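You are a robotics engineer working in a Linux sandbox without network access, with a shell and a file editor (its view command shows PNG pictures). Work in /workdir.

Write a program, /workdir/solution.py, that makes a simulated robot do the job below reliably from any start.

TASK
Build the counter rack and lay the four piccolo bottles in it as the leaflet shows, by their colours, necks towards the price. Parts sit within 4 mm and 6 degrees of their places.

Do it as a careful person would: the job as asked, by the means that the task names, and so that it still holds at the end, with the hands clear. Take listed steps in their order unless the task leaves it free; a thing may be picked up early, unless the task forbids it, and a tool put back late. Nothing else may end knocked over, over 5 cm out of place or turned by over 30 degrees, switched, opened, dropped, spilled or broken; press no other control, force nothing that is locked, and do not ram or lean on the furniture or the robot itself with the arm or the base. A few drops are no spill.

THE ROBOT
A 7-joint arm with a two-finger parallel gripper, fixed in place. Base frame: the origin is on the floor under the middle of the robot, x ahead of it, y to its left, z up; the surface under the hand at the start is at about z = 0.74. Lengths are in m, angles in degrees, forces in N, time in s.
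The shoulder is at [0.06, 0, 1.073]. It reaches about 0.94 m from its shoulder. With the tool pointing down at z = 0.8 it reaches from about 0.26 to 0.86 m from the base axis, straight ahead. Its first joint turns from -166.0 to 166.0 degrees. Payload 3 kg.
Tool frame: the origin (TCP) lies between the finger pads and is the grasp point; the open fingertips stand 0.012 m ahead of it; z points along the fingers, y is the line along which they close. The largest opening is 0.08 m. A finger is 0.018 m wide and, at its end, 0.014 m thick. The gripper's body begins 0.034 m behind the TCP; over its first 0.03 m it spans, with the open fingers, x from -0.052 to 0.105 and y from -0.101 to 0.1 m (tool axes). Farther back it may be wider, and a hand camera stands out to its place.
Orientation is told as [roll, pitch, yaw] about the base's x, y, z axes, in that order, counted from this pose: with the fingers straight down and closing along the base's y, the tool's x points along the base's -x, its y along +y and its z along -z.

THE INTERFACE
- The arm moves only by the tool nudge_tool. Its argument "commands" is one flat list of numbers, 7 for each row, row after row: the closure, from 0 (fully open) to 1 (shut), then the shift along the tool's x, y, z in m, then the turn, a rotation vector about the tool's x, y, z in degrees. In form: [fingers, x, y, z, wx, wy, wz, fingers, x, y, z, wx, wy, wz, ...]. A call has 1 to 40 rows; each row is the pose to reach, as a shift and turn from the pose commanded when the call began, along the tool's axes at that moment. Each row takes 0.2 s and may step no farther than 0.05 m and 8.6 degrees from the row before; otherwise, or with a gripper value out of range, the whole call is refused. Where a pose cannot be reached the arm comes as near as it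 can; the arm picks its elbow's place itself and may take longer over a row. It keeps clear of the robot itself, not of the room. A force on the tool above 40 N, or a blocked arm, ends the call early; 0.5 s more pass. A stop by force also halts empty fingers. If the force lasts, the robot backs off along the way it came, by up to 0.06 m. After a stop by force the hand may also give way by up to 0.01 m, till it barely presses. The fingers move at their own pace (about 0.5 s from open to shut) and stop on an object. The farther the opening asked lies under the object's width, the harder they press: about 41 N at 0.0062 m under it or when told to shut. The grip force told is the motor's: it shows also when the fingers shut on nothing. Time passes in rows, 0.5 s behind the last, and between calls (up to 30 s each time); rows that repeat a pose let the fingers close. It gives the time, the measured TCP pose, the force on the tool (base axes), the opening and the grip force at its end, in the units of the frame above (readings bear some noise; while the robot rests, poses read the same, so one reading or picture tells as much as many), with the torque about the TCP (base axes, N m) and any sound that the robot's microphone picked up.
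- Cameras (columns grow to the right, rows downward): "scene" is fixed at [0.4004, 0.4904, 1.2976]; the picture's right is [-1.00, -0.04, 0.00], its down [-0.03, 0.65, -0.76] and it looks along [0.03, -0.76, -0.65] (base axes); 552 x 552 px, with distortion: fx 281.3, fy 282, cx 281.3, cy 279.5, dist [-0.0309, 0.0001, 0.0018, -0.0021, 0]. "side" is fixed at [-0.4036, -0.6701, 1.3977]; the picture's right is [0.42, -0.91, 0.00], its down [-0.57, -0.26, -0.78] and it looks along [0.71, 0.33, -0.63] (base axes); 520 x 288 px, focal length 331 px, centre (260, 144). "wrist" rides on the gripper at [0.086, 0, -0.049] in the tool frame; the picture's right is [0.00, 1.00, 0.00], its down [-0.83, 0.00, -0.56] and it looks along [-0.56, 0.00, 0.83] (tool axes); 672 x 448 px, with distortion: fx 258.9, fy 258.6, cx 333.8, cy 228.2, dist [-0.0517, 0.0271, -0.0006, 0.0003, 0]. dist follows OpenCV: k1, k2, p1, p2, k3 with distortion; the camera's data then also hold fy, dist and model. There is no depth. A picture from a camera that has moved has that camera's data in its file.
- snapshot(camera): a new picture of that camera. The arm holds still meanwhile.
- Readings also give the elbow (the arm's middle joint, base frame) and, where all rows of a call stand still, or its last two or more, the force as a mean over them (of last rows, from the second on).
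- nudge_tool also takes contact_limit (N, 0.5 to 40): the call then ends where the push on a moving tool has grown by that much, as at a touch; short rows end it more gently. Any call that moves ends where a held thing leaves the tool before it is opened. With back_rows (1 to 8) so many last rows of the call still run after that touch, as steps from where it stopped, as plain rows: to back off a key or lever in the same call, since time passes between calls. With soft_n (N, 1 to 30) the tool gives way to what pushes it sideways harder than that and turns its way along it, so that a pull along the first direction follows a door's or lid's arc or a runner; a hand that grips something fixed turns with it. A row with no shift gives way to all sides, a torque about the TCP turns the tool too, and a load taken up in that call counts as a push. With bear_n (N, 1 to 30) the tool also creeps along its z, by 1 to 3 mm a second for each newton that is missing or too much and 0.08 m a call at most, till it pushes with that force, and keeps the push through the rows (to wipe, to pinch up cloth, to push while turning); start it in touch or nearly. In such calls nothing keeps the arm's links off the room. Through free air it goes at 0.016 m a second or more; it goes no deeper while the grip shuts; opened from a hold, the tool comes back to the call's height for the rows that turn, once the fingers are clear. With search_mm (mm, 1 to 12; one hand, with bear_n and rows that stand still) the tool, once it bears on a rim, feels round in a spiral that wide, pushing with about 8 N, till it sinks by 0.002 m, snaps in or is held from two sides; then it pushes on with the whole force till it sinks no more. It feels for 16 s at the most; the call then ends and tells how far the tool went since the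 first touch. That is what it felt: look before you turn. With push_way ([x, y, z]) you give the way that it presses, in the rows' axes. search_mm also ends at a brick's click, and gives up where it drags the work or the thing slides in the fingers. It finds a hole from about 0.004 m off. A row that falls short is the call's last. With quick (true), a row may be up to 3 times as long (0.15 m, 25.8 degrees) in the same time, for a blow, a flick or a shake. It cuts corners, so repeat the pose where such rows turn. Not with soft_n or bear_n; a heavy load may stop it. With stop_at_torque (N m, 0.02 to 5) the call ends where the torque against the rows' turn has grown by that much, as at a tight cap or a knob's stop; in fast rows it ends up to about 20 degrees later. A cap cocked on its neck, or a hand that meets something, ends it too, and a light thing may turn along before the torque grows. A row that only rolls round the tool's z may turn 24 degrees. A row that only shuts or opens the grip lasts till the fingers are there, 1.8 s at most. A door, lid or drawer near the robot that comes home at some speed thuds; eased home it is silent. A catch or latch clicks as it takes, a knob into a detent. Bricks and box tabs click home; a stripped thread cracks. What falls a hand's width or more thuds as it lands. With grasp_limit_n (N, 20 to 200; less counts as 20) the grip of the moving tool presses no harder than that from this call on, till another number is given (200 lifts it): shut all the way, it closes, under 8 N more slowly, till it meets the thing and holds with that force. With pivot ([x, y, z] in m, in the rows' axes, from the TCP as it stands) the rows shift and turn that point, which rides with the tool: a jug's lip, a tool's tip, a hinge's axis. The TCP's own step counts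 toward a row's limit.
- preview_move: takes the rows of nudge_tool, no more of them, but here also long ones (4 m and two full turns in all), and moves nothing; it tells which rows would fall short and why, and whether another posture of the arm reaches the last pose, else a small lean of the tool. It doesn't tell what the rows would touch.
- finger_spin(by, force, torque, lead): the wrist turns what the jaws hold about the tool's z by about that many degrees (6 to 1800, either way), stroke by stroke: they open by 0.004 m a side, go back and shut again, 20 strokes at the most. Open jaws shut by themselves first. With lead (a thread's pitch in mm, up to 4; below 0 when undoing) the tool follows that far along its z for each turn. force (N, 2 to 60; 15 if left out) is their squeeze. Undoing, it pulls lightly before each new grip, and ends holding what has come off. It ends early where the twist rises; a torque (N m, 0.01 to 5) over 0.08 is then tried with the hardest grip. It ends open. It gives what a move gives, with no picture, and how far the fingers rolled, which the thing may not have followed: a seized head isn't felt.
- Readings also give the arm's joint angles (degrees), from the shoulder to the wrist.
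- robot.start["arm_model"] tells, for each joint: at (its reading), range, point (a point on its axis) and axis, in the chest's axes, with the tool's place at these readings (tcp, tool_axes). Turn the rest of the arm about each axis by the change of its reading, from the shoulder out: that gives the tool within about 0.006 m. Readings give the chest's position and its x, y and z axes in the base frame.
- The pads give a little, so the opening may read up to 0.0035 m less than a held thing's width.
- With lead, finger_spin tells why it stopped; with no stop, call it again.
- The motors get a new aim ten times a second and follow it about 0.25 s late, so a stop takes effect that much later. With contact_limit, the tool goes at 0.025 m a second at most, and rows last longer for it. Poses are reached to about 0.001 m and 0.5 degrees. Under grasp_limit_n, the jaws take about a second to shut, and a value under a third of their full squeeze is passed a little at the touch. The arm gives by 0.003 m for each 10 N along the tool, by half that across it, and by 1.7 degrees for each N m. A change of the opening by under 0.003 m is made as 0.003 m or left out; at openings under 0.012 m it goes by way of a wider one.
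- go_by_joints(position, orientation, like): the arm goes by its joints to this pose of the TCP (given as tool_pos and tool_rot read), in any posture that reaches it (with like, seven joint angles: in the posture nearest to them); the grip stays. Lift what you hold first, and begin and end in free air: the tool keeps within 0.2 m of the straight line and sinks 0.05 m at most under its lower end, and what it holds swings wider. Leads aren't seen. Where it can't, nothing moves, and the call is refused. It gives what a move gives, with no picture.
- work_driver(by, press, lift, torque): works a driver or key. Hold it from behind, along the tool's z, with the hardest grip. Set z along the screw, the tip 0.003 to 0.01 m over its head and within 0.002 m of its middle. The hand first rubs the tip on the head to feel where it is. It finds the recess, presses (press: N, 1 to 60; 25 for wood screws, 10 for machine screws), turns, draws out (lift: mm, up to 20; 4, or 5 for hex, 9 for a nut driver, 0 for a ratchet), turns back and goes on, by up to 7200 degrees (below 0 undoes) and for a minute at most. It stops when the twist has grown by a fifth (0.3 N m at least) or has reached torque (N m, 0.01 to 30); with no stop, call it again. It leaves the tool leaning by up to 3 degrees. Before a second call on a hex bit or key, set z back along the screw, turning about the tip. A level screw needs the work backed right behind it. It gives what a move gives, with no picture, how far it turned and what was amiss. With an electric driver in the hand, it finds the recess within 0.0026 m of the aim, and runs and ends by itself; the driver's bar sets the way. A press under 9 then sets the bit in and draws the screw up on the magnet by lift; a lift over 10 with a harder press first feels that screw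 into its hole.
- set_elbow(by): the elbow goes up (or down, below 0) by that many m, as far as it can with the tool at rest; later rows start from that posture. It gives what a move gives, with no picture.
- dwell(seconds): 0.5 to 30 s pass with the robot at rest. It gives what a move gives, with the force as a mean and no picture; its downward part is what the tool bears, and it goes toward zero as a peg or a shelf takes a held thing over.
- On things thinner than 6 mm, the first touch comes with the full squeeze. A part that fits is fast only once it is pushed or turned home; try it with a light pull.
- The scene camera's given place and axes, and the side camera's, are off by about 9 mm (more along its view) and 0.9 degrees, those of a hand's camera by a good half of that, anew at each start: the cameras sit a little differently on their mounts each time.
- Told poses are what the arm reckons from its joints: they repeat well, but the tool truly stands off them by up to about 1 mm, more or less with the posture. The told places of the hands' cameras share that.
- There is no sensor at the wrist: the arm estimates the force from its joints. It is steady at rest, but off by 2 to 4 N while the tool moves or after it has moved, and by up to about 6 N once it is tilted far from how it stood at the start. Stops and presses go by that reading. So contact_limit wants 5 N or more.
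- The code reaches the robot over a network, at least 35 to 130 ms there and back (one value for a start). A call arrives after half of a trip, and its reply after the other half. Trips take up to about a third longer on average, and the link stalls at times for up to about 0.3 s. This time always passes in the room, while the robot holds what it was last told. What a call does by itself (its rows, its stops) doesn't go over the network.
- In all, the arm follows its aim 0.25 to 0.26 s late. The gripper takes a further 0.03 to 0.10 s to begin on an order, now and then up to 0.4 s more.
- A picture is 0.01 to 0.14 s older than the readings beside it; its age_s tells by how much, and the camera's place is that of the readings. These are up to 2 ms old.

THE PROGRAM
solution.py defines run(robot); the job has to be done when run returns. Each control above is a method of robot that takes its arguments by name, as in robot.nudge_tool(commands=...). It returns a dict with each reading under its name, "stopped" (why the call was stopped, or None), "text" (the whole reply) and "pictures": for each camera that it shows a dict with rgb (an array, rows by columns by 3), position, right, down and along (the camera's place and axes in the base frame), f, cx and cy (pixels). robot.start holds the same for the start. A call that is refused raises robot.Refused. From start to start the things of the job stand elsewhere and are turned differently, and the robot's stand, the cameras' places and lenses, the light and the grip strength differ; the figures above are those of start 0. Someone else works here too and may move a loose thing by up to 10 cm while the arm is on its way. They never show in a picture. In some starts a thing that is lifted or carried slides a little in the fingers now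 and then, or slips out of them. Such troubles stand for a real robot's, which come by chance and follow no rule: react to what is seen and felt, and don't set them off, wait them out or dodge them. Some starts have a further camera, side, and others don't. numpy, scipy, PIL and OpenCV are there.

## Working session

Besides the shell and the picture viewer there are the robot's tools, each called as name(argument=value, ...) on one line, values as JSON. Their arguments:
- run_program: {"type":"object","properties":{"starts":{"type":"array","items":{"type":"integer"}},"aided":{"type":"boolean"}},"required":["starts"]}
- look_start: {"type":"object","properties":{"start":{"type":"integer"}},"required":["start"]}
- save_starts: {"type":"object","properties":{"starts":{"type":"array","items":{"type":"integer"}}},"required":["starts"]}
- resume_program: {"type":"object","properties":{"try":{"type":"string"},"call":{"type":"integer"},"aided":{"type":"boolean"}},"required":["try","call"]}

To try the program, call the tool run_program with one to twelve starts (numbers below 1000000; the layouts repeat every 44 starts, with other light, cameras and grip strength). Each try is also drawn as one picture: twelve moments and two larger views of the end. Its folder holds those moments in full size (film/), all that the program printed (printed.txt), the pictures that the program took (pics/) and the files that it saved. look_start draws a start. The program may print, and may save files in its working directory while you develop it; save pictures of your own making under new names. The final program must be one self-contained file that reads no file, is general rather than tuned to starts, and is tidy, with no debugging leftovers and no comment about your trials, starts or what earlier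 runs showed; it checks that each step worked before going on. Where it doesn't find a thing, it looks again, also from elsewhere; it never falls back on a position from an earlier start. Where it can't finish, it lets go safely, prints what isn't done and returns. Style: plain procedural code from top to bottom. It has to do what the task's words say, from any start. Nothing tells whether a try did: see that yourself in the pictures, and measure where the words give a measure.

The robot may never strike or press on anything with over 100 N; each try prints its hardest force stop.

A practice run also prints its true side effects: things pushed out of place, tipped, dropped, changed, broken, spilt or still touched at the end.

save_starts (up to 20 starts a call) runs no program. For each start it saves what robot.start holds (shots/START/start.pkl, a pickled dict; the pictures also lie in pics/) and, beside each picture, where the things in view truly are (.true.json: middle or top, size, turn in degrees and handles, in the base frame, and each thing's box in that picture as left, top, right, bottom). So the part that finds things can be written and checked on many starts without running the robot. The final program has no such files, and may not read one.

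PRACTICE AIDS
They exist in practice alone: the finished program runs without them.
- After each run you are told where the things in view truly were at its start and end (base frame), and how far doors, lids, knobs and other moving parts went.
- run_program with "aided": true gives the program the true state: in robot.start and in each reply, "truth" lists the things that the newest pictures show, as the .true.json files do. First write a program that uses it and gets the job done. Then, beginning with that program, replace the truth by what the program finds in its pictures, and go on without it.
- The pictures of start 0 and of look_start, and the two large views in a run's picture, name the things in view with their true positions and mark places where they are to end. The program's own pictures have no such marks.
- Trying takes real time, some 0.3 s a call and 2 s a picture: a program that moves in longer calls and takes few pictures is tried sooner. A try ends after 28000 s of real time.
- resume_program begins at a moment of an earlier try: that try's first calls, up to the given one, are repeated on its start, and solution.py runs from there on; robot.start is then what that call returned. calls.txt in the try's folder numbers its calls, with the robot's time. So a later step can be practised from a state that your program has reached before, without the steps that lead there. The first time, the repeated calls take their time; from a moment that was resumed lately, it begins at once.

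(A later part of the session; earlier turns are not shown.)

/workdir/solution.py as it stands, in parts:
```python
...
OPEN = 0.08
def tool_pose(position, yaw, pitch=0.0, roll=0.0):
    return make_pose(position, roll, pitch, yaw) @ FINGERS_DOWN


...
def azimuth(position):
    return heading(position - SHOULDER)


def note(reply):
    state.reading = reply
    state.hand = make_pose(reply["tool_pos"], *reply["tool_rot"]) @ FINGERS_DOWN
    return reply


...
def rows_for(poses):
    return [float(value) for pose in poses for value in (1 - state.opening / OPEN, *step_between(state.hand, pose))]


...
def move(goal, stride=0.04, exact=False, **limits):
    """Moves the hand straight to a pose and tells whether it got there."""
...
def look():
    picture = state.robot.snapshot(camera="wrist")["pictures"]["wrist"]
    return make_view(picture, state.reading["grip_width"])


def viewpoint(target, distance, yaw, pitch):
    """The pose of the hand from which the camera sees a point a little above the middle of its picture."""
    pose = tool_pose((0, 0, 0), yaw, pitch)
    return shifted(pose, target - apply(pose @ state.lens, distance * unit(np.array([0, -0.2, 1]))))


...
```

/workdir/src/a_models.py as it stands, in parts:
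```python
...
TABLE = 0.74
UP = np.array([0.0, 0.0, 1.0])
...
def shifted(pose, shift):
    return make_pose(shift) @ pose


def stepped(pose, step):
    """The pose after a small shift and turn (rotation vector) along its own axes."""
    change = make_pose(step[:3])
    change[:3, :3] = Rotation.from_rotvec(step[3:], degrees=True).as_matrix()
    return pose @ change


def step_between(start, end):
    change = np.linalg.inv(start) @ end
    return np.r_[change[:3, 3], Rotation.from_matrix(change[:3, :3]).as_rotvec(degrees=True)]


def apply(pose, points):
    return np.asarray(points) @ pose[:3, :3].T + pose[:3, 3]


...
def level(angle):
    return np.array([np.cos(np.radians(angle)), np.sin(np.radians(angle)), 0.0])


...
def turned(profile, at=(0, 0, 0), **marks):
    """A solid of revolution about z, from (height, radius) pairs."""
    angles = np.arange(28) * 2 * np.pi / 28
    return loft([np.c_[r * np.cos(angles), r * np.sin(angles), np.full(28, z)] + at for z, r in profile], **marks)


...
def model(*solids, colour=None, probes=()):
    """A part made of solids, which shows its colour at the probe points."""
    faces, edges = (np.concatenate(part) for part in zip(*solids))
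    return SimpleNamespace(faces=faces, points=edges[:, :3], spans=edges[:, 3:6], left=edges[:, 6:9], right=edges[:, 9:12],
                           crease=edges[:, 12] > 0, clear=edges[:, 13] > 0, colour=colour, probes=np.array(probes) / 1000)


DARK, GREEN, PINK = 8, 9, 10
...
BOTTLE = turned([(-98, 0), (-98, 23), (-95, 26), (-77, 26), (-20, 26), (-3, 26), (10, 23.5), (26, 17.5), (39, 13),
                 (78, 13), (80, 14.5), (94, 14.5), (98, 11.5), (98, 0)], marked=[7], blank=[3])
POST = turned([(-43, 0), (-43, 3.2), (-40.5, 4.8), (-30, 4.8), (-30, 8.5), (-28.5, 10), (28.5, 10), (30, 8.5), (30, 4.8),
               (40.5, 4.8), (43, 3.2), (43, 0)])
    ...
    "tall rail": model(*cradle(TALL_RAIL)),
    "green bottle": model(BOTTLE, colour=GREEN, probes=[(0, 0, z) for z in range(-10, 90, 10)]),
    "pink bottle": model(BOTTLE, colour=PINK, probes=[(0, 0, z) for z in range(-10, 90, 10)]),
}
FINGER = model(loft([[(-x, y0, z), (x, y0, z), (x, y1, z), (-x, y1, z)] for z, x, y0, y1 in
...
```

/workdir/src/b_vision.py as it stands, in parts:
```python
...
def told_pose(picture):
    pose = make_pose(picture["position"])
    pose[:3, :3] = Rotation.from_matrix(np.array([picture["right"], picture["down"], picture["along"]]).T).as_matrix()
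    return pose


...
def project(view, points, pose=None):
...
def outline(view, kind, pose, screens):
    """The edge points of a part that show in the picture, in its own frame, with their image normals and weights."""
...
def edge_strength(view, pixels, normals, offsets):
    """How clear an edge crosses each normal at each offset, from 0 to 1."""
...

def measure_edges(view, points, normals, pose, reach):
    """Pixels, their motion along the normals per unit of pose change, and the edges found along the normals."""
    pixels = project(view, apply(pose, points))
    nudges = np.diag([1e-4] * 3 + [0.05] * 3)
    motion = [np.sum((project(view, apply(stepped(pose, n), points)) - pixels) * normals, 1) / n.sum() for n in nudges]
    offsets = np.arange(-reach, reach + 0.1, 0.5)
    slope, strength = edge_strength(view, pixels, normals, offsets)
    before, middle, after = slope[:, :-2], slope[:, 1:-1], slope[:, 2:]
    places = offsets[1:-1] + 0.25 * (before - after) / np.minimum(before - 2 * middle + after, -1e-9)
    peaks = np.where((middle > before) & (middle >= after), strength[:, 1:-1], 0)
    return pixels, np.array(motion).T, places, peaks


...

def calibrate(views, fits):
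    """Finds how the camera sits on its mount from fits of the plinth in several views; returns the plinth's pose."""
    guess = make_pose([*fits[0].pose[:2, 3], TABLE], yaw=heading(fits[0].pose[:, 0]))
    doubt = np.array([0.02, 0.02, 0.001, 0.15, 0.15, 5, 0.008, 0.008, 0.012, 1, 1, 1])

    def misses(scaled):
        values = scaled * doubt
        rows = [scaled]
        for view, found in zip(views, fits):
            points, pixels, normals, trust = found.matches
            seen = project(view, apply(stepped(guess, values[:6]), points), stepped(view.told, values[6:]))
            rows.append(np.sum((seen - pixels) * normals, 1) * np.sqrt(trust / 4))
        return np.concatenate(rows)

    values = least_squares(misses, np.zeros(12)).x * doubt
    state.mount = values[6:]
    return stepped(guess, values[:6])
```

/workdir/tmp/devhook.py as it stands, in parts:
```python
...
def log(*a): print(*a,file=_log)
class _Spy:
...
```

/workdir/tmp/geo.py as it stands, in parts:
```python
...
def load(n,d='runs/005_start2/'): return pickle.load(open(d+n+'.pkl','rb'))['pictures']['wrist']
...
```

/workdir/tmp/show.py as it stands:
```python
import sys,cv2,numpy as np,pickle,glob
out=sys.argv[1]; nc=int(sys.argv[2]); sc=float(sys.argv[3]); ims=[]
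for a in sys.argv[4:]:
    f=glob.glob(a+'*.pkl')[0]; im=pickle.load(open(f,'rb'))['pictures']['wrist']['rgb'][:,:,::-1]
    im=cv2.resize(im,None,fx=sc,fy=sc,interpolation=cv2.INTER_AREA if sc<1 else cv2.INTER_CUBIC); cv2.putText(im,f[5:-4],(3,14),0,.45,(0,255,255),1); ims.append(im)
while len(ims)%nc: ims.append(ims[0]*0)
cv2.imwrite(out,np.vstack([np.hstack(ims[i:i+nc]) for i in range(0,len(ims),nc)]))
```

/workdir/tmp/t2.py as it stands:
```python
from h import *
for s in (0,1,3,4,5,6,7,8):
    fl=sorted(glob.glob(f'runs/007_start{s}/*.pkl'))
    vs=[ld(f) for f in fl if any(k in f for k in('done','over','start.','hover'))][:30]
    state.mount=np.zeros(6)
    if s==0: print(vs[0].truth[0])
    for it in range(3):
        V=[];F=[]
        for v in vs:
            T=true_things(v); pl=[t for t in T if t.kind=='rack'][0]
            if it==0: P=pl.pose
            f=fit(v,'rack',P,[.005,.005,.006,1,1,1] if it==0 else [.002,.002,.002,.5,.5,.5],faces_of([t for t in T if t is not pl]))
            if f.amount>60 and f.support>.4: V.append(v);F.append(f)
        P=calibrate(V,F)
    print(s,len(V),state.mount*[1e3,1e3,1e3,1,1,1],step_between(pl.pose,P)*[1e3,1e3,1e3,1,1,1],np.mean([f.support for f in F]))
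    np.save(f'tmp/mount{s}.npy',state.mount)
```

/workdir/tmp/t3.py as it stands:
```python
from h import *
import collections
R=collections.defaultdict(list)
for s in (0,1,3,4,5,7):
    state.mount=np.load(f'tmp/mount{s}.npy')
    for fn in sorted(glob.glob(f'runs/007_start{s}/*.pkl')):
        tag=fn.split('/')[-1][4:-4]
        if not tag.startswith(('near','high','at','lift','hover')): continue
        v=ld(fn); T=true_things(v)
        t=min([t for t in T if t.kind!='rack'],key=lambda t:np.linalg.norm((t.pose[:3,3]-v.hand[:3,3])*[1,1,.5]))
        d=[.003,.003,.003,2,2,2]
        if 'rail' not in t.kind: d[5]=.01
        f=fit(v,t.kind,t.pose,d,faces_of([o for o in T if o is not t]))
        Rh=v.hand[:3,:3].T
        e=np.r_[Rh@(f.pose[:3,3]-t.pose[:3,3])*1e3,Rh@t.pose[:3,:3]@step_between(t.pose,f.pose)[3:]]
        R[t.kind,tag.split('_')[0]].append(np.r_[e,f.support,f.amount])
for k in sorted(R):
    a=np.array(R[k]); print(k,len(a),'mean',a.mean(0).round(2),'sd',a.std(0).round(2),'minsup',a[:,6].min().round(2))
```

View /workdir/tmp/a.png

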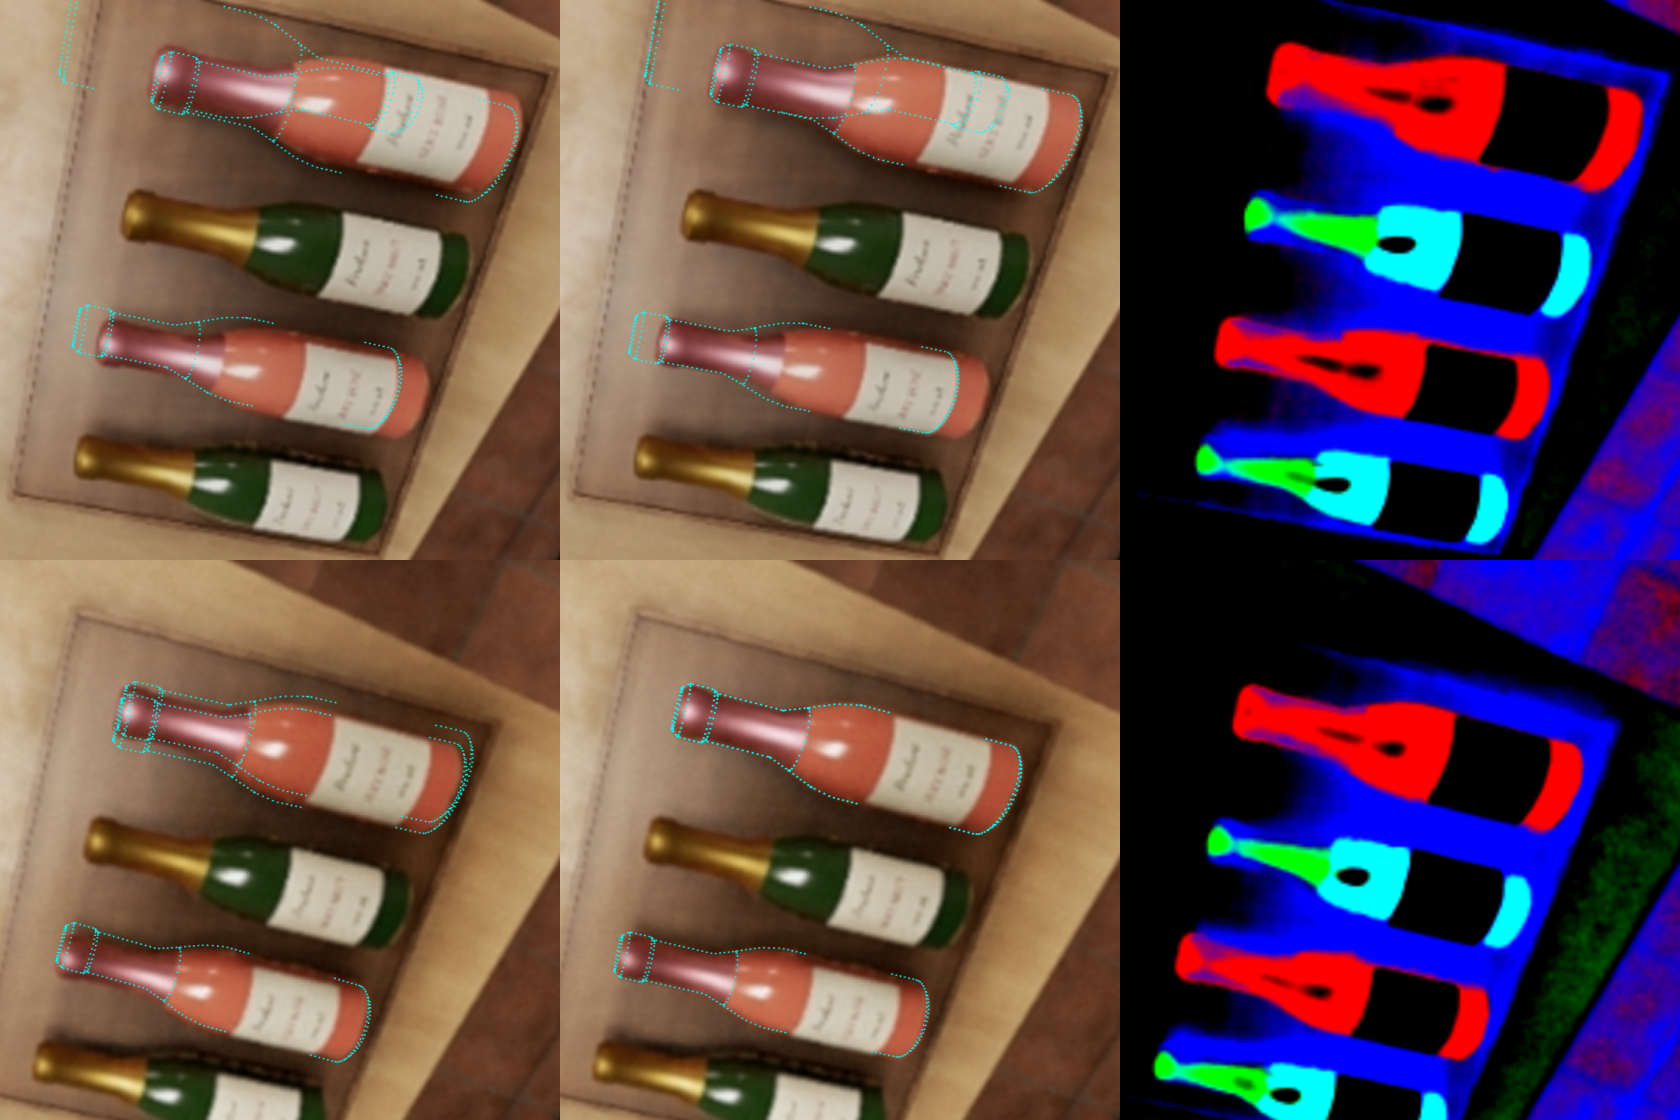

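```bash
cd /workdir && python - <<'E'
s=open('src/a_models.py').read()
s=s.replace('''    "green bottle": model(BOTTLE, colour=GREEN, probes=[(0, 0, z) for z in range(-10, 90, 10)]),
    "pink bottle": model(BOTTLE, colour=PINK, probes=[(0, 0, z) for z in range(-10, 90, 10)]),
''','''    "green bottle": model(BOTTLE, colour=GREEN, probes=BOTTLE_PROBES),
    "pink bottle": model(BOTTLE, colour=PINK, probes=BOTTLE_PROBES),
''')
s=s.replace('POST = turned(','BOTTLE_PROBES = [(0, 0, z) for z in (-94, -90, -86, -10, 5, 20, 45, 70, 86, 92)]\nPOST = turned(')
open('src/a_models.py','w').write(s)

s=open('src/b_vision.py').read()
a=s.index('def measure_edges'); b=s.index('def calibrate')
s=s[:a]+'''def measure_edges(view, points, normals, frame, reach):
    """Pixels of points in a frame, how they move along their normals with that frame, and the edges found there."""
    pixels = project(view, apply(frame, points))
    nudges = np.diag([1e-4] * 3 + [0.05] * 3)
    motion = [np.sum((project(view, apply(stepped(frame, n), points)) - pixels) * normals, 1) / n.sum() for n in nudges]
    offsets = np.arange(-reach, reach + 0.1, 0.5)
    slope, strength = edge_strength(view, pixels, normals, offsets)
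    before, middle, after = slope[:, :-2], slope[:, 1:-1], slope[:, 2:]
    places = offsets[1:-1] + 0.25 * (before - after) / np.minimum(before - 2 * middle + after, -1e-9)
    peaks = np.where((middle > before) & (middle >= after), strength[:, 1:-1], 0)
    return pixels, np.array(motion).T, places, peaks


def fit(view, kind, pose, doubt, screens=(), axes=np.eye(4), search=True):
    """Fits a part to the edges near a pose.  `doubt` is that pose's spread along and about the given axes.

    The result has the better pose, the share of the outline that the picture bears out, and the matched edges.
    """
    start = frame = shifted(axes, pose[:3, 3] - axes[:3, 3])
    within, doubt = np.linalg.inv(start) @ pose, np.asarray(doubt, float)
    for reach, widths in [(16, (2.0, 1.4)), (8, (1.4, 1.0)), (4, (1.0, 0.7)), (4, (0.7, 0.6))][0 if search else 1:]:
        points, normals, weights = outline(view, kind, frame @ within, screens)
        if weights.sum() < 8:
            return SimpleNamespace(kind=kind, pose=pose, support=0.0, extent=0.0)
        pixels, motion, places, peaks = measure_edges(view, apply(within, points), normals, frame, reach)
        taken, step = step_between(start, frame), np.zeros(6)
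        if search and reach > 4:
            trials = TRIALS * doubt * reach / 16
            blur = np.exp(-0.5 * (np.arange(-6, 7) * 0.5 / (reach / 12)) ** 2)
            padded = np.pad(peaks, ((0, 0), (7, 7)))
            spread = np.max([b * padded[:, i:i + peaks.shape[1] + 2] for i, b in enumerate(blur)], 0)
            cells = np.clip(np.rint((trials @ motion.T + reach) * 2).astype(int), 0, spread.shape[1] - 1)
            merit = spread[np.arange(len(points)), cells] ** 2 @ weights / weights.sum()
            step = trials[np.argmax(merit - 0.003 * np.sum(((taken + trials) / doubt) ** 2, 1))]
        for width in np.repeat(widths, 3):
            misses = places - (motion @ step)[:, None]
            best = np.arange(len(points)), np.argmax(peaks ** 2 * np.exp(-0.5 * (misses / (1.5 * width)) ** 2), 1)
            trust = weights * peaks[best] ** 2 / (1 + (misses[best] / width) ** 2) ** 2
            normal = motion.T * trust @ motion + np.diag(doubt ** -2.0)
            step = step + np.linalg.solve(normal, motion.T @ (trust * misses[best]) - (taken + step) / doubt ** 2)
        frame = stepped(frame, step)
    agreed = np.clip(peaks[best] / 0.55, 0, 1) ** 2 * np.exp(-0.5 * ((places[best] - motion @ step) / 0.8) ** 2)
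    return SimpleNamespace(kind=kind, pose=frame @ within, support=agreed @ weights / weights.sum(), extent=weights.sum(),
                           matches=(points, pixels + normals * places[best][:, None], normals, trust))


def best_fit(view, kind, poses, doubt, screens=(), axes=np.eye(4)):
    fits = [fit(view, kind, poses[0], doubt, screens, axes, search=False)]
    return max(fits + [fit(view, kind, pose, doubt, screens, axes) for pose in poses], key=lambda found: found.support)


TRIALS = np.r_[np.zeros((1, 6)), np.random.default_rng(0).normal(size=(1500, 6))]
state = SimpleNamespace(mount=np.zeros(6))


'''+s[b:]
open('src/b_vision.py','w').write(s)
E
sed -i 's/f.amount/f.extent/g' tmp/t2.py tmp/t3.py
cat > tmp/collect.py <<'E'
def run(robot):
    state.robot=_Spy(robot); note(robot.start); state.opening=OPEN
    state.lens=np.linalg.inv(state.hand)@told_pose(robot.start['pictures']['wrist'])
    az=[-66,-22,22,66]
    if azimuth(state.hand[:3,3])>0: az=az[::-1]
    move(shifted(state.hand,UP*(1.12-state.hand[2,3])))
    if abs(azimuth(state.hand[:3,3])-az[0])>60: move(tool_pose(level(np.mean([az[0],azimuth(state.hand[:3,3])]))*.5+UP*1.12,az[0]/2))
    for a in az:
        log(move(viewpoint(level(a)*0.58+UP*TABLE,0.46,a,20))); look()
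    t=[t for t in _dev.truth if 'plinth' in t['name']] or [t for t in robot.start['truth'] if 'plinth' in t['name']]
    c=np.array(t[0]['centre']); a=azimuth(c)
    for d,y,p in ((.3,0,15),(.27,-70,10),(.27,110,20)):
        log(move(viewpoint(c,d,a+y,p))); look()
    for y in (230,236,242,248,254):
        ps=[tool_pose(c+UP*.12,a+110+(y-110)*k/18) for k in range(1,19)]+[tool_pose(c+UP*.03,a+y)]
        log(y); state.robot.preview_move(commands=rows_for(ps))
    move(tool_pose(c+UP*.2,a-20))
    for y in (-115,-121,-127,-133,-139):
        ps=[tool_pose(c+UP*.12,a-20+(y+20)*k/18) for k in range(1,19)]+[tool_pose(c+UP*.03,a+y)]
        log(y); state.robot.preview_move(commands=rows_for(ps))
E
cat src/[a-y]_*.py tmp/devhook.py tmp/collect.py > solution.py; python - <<'E'
import json,glob,numpy as np
for s in range(32):
    for f in glob.glob(f'/workdir/shots/{s}/**/*.true.json',recursive=True):
        j=json.load(open(f)); j=j if isinstance(j,list) else j['things']
        p=[t for t in j if 'plinth' in t['name']]
        if p: c=p[0]['centre']; a=np.degrees(np.arctan2(c[1],c[0]-.06)); print(s,f"r{np.hypot(c[0],c[1]):.2f} az{a:.0f} rel{(p[0]['yaw']+90-a+133)%360-133:.0f}",end=' | '); break
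E
```

```text
0 r0.48 az-49 rel-110 | 1 r0.62 az57 rel59 | 2 r0.61 az49 rel163 | 3 r0.67 az43 rel-100 | 4 r0.57 az54 rel16 | 5 r0.56 az49 rel119 | 6 r0.59 az46 rel-106 | 7 r0.53 az12 rel222 | 8 r0.51 az55 rel209 | 9 r0.61 az48 rel-88 | 10 r0.55 az54 rel46 | 11 r0.50 az49 rel38 | 12 r0.50 az59 rel-66 | 13 r0.57 az55 rel176 | 14 r0.58 az44 rel34 | 15 r0.54 az52 rel163 | 16 r0.57 az48 rel-119 | 17 r0.51 az57 rel18 | 18 r0.51 az15 rel99 | 19 r0.50 az54 rel-98 | 20 r0.51 az52 rel3 | 21 r0.64 az40 rel102 | 22 r0.50 az-43 rel-36 | 23 r0.58 az52 rel-77 | 24 r0.57 az51 rel35 | 25 r0.53 az46 rel182 | 26 r0.63 az50 rel127 | 27 r0.56 az50 rel-62 | 28 r0.62 az7 rel-132 | 29 r0.48 az5 rel-79 | 30 r0.54 az49 rel-105 | 31 r0.53 az43 rel108 | 
```

run_program(starts=[44,47,51,66,72], aided=true)

```text
start 44: the program ran to its end; ended at 35 s after 28 calls; force stops 0; side effects: none; picture: runs/009_start44/film.png
truly, at the start (base frame, m): rack plinth middle [0.346, -0.327, 0.767], turned 111.0 degrees; rack post middle [0.233, -0.574, 0.798], turned -138.0 degrees; rack post middle [0.189, -0.615, 0.798], turned -138.0 degrees; rack post middle [0.145, -0.655, 0.798], turned -138.0 degrees; rack post middle [0.1, -0.696, 0.798], turned -138.0 degrees; low cradle rail middle [0.106, -0.568, 0.762], turned -138.0 degrees; tall cradle rail middle [0.045, -0.502, 0.768], turned -138.0 degrees; piccolo bottle middle [0.574, -0.054, 0.775], turned -45.0 degrees; piccolo bottle middle [0.522, -0.001, 0.775], turned -45.0 degrees; piccolo bottle middle [0.627, -0.106, 0.775], turned -45.0 degrees; piccolo bottle middle [0.679, -0.159, 0.775], turned -45.0 degrees; leaflet middle [0.487, -0.63, 0.873], turned -125.0 degrees; parts board middle [0.099, -0.561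, 0.754], turned -138.0 degrees; parts board middle [0.598, -0.08, 0.747], turned -135.0 degrees
truly, at the end (base frame, m): rack plinth middle [0.346, -0.327, 0.767], turned 111.0 degrees; rack post middle [0.233, -0.574, 0.798], turned -138.0 degrees; rack post middle [0.189, -0.615, 0.798], turned -138.0 degrees; rack post middle [0.145, -0.655, 0.798], turned -138.0 degrees; rack post middle [0.1, -0.696, 0.798], turned -138.0 degrees; low cradle rail middle [0.106, -0.568, 0.762], turned -138.0 degrees; tall cradle rail middle [0.045, -0.502, 0.768], turned -138.0 degrees; piccolo bottle middle [0.574, -0.054, 0.775], turned -45.0 degrees; piccolo bottle middle [0.522, -0.001, 0.775], turned -45.0 degrees; piccolo bottle middle [0.627, -0.106, 0.775], turned -45.0 degrees; piccolo bottle middle [0.679, -0.159, 0.775], turned -45.0 degrees; leaflet middle [0.487, -0.63, 0.873], turned -125.0 degrees; parts board middle [0.099, -0.561, 0.754], turned -138.0 degrees; parts board middle [0.598, -0.08, 0.747], turned -135.0 degrees

start 47: the program ran to its end; ended at 35 s after 27 calls; force stops 0; side effects: none; picture: runs/009_start47/film.png
truly, at the start (base frame, m): rack plinth middle [0.518, 0.428, 0.767], turned -147.0 degrees; rack post middle [0.709, 0.34, 0.798], turned -47.0 degrees; rack post middle [0.75, 0.296, 0.798], turned -47.0 degrees; rack post middle [0.791, 0.252, 0.798], turned -47.0 degrees; rack post middle [0.833, 0.209, 0.798], turned -47.0 degrees; low cradle rail middle [0.705, 0.213, 0.762], turned -47.0 degrees; tall cradle rail middle [0.64, 0.151, 0.768], turned -47.0 degrees; piccolo bottle middle [0.261, 0.591, 0.775], turned 39.0 degrees; piccolo bottle middle [0.203, 0.544, 0.775], turned 39.0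 degrees; piccolo bottle middle [0.318, 0.638, 0.775], turned 39.0 degrees; piccolo bottle middle [0.375, 0.684, 0.775], turned 39.0 degrees; parts board middle [0.698, 0.206, 0.754], turned -47.0 degrees
truly, at the end (base frame, m): rack plinth middle [0.518, 0.428, 0.767], turned -147.0 degrees; rack post middle [0.709, 0.34, 0.798], turned -47.0 degrees; rack post middle [0.75, 0.296, 0.798], turned -47.0 degrees; rack post middle [0.791, 0.252, 0.798], turned -47.0 degrees; rack post middle [0.833, 0.209, 0.798], turned -47.0 degrees; low cradle rail middle [0.705, 0.213, 0.762], turned -47.0 degrees; tall cradle rail middle [0.64, 0.151, 0.768], turned -47.0 degrees; piccolo bottle middle [0.261, 0.591, 0.775], turned 39.0 degrees; piccolo bottle middle [0.203, 0.544, 0.775], turned 39.0 degrees; piccolo bottle middle [0.318, 0.638, 0.775], turned 39.0 degrees; piccolo bottle middle [0.375, 0.684, 0.775], turned 39.0 degrees; leaflet middle [0.659, 0.665, 0.873], turned -47.0 degrees; parts board middle [0.698, 0.206, 0.754], turned -47.0 degrees; parts board middle [0.289, 0.612, 0.747], turned -51.0 degrees

start 51: the program ran to its end; ended at 34 s after 27 calls; force stops 0; side effects: none; picture: runs/009_start51/film.png
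truly, at the start (base frame, m): rack plinth middle [0.517, 0.099, 0.767], turned 144.0 degrees; rack post middle [0.635, -0.147, 0.798], turned -100.0 degrees; rack post middle [0.625, -0.207, 0.798], turned -100.0 degrees; rack post middle [0.615, -0.266, 0.798], turned -100.0 degrees; rack post middle [0.605, -0.325, 0.798], turned -100.0 degrees; low cradle rail middle [0.531, -0.221, 0.762], turned -100.0 degrees; tall cradle rail middle [0.443, -0.206, 0.768], turned -100.0 degrees; piccolo bottle middle [0.502, 0.479, 0.775], turned 4.0 degrees; piccolo bottle middle [0.428, 0.474, 0.775], turned 4.0 degrees; piccolo bottle middle [0.576, 0.484, 0.775], turned 4.0 degrees; piccolo bottle middle [0.65, 0.489, 0.775], turned 4.0 degrees; parts board middle [0.538, 0.479, 0.747], turned -86.0 degrees
truly, at the end (base frame, m): rack plinth middle [0.517, 0.099, 0.767], turned 144.0 degrees; rack post middle [0.635, -0.147, 0.798], turned -100.0 degrees; rack post middle [0.625, -0.207, 0.798], turned -100.0 degrees; rack post middle [0.615, -0.266, 0.798], turned -100.0 degrees; rack post middle [0.605, -0.325, 0.798], turned -100.0 degrees; low cradle rail middle [0.531, -0.221, 0.762], turned -100.0 degrees; tall cradle rail middle [0.443, -0.206, 0.768], turned -100.0 degrees; piccolo bottle middle [0.502, 0.479, 0.775], turned 4.0 degrees; piccolo bottle middle [0.428, 0.474, 0.775], turned 4.0 degrees; piccolo bottle middle [0.576, 0.484, 0.775], turned 4.0 degrees; piccolo bottle middle [0.65, 0.489, 0.775], turned 4.0 degrees; leaflet middle [0.842, 0.144, 0.873], turned -89.0 degrees; parts board middle [0.521, -0.22, 0.754], turned -100.0 degrees; parts board middle [0.538, 0.479, 0.747], turned -86.0 degrees

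start 66: the program ran to its end; ended at 36 s after 28 calls; force stops 0; side effects: none; picture: runs/009_start66/film.png
truly, at the start (base frame, m): rack plinth middle [0.391, -0.307, 0.767], turned -169.0 degrees; rack post middle [0.27, -0.519, 0.798], turned -134.0 degrees; rack post middle [0.228, -0.561, 0.798], turned -134.0 degrees; rack post middle [0.186, -0.604, 0.798], turned -134.0 degrees; rack post middle [0.144, -0.647, 0.798], turned -134.0 degrees; low cradle rail middle [0.181, -0.538, 0.762], turned -139.0 degrees; tall cradle rail middle [0.079, -0.457, 0.768], turned -134.0 degrees; piccolo bottle middle [0.578, -0.054, 0.775], turned -46.0 degrees; piccolo bottle middle [0.527, -0.001, 0.775], turned -46.0 degrees; piccolo bottle middle [0.629, -0.108, 0.775], turned -46.0 degrees; piccolo bottle middle [0.68, -0.162, 0.775], turned -46.0 degrees; leaflet middle [0.532, -0.564, 0.873], turned -141.0 degrees; parts board middle [0.601, -0.081, 0.747], turned -136.0 degrees; parts board middle [0.136, -0.513, 0.754], turned -134.0 degrees
truly, at the end (base frame, m): rack plinth middle [0.391, -0.307, 0.767], turned -169.0 degrees; rack post middle [0.27, -0.519, 0.798], turned -134.0 degrees; rack post middle [0.228, -0.561, 0.798], turned -134.0 degrees; rack post middle [0.186, -0.604, 0.798], turned -134.0 degrees; rack post middle [0.144, -0.647, 0.798], turned -134.0 degrees; low cradle rail middle [0.181, -0.538, 0.762], turned -139.0 degrees; tall cradle rail middle [0.079, -0.457, 0.768], turned -134.0 degrees; piccolo bottle middle [0.578, -0.054, 0.775], turned -46.0 degrees; piccolo bottle middle [0.527, -0.001, 0.775], turned -46.0 degrees; piccolo bottle middle [0.629, -0.108, 0.775], turned -46.0 degrees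; piccolo bottle middle [0.68, -0.162, 0.775], turned -46.0 degrees; leaflet middle [0.532, -0.564, 0.873], turned -141.0 degrees; parts board middle [0.601, -0.081, 0.747], turned -136.0 degrees; parts board middle [0.136, -0.513, 0.754], turned -134.0 degrees

start 72: the program ran to its end; ended at 33 s after 27 calls; force stops 0; side effects: none; picture: runs/009_start72/film.png
truly, at the start (base frame, m): rack plinth middle [0.616, 0.072, 0.767], turned 145.0 degrees; rack post middle [0.701, -0.16, 0.798], turned -85.0 degrees; rack post middle [0.706, -0.22, 0.798], turned -85.0 degrees; rack post middle [0.71, -0.28, 0.798], turned -85.0 degrees; rack post middle [0.715, -0.339, 0.798], turned -85.0 degrees; low cradle rail middle [0.618, -0.257, 0.762], turned -85.0 degrees; tall cradle rail middle [0.507, -0.289, 0.768], turned -105.0 degrees; piccolo bottle middle [0.604, 0.407, 0.775], turned -1.0 degrees; piccolo bottle middle [0.53, 0.408, 0.775], turned -1.0 degrees; piccolo bottle middle [0.678, 0.406, 0.775], turned -1.0 degrees; piccolo bottle middle [0.752, 0.405, 0.775], turned -1.0 degrees; parts board middle [0.639, 0.405, 0.747], turned -91.0 degrees
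truly, at the end (base frame, m): rack plinth middle [0.616, 0.072, 0.767], turned 145.0 degrees; rack post middle [0.701, -0.16, 0.798], turned -85.0 degrees; rack post middle [0.706, -0.22, 0.798], turned -85.0 degrees; rack post middle [0.71, -0.28, 0.798], turned -85.0 degrees; rack post middle [0.715, -0.339, 0.798], turned -85.0 degrees; low cradle rail middle [0.618, -0.257, 0.762], turned -85.0 degrees; tall cradle rail middle [0.507, -0.289, 0.768], turned -105.0 degrees; piccolo bottle middle [0.604, 0.407, 0.775], turned -1.0 degrees; piccolo bottle middle [0.53, 0.408, 0.775], turned -1.0 degrees; piccolo bottle middle [0.678, 0.406, 0.775], turned -1.0 degrees; piccolo bottle middle [0.752, 0.405, 0.775], turned -1.0 degrees; leaflet middle [0.963, 0.017, 0.873], turned -100.0 degrees; parts board middle [0.608, -0.258, 0.754], turned -85.0 degrees; parts board middle [0.639, 0.405, 0.747], turned -91.0 degrees
```

```bash
cd /workdir && for s in 44 47 51 66 72; do echo $s; grep -A1 -E '^-?[0-9]+$' runs/009_start$s/log.txt | grep -v '^--' | paste - - | sed -E "s/\[[0-9]+\] preview \{'stopped': None, 'text': //; s/, '(would|every).*//" | cut -c1-150 | grep -v every; done; python tmp/show.py tmp/a.png 4 0.6 runs/009_start44/00{1,2,3,4} runs/009_start47/00{1,2,3,4} runs/009_start72/00{1,2,3,4,5,6,7}
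```

```text
44
47
254	'would fall short: row 18, 19 (row 18: joint 7 at its end (1 is at the shoulder); short by 0.0 m and 5.0 degrees; another posture of the arm reach
51
66
72
```

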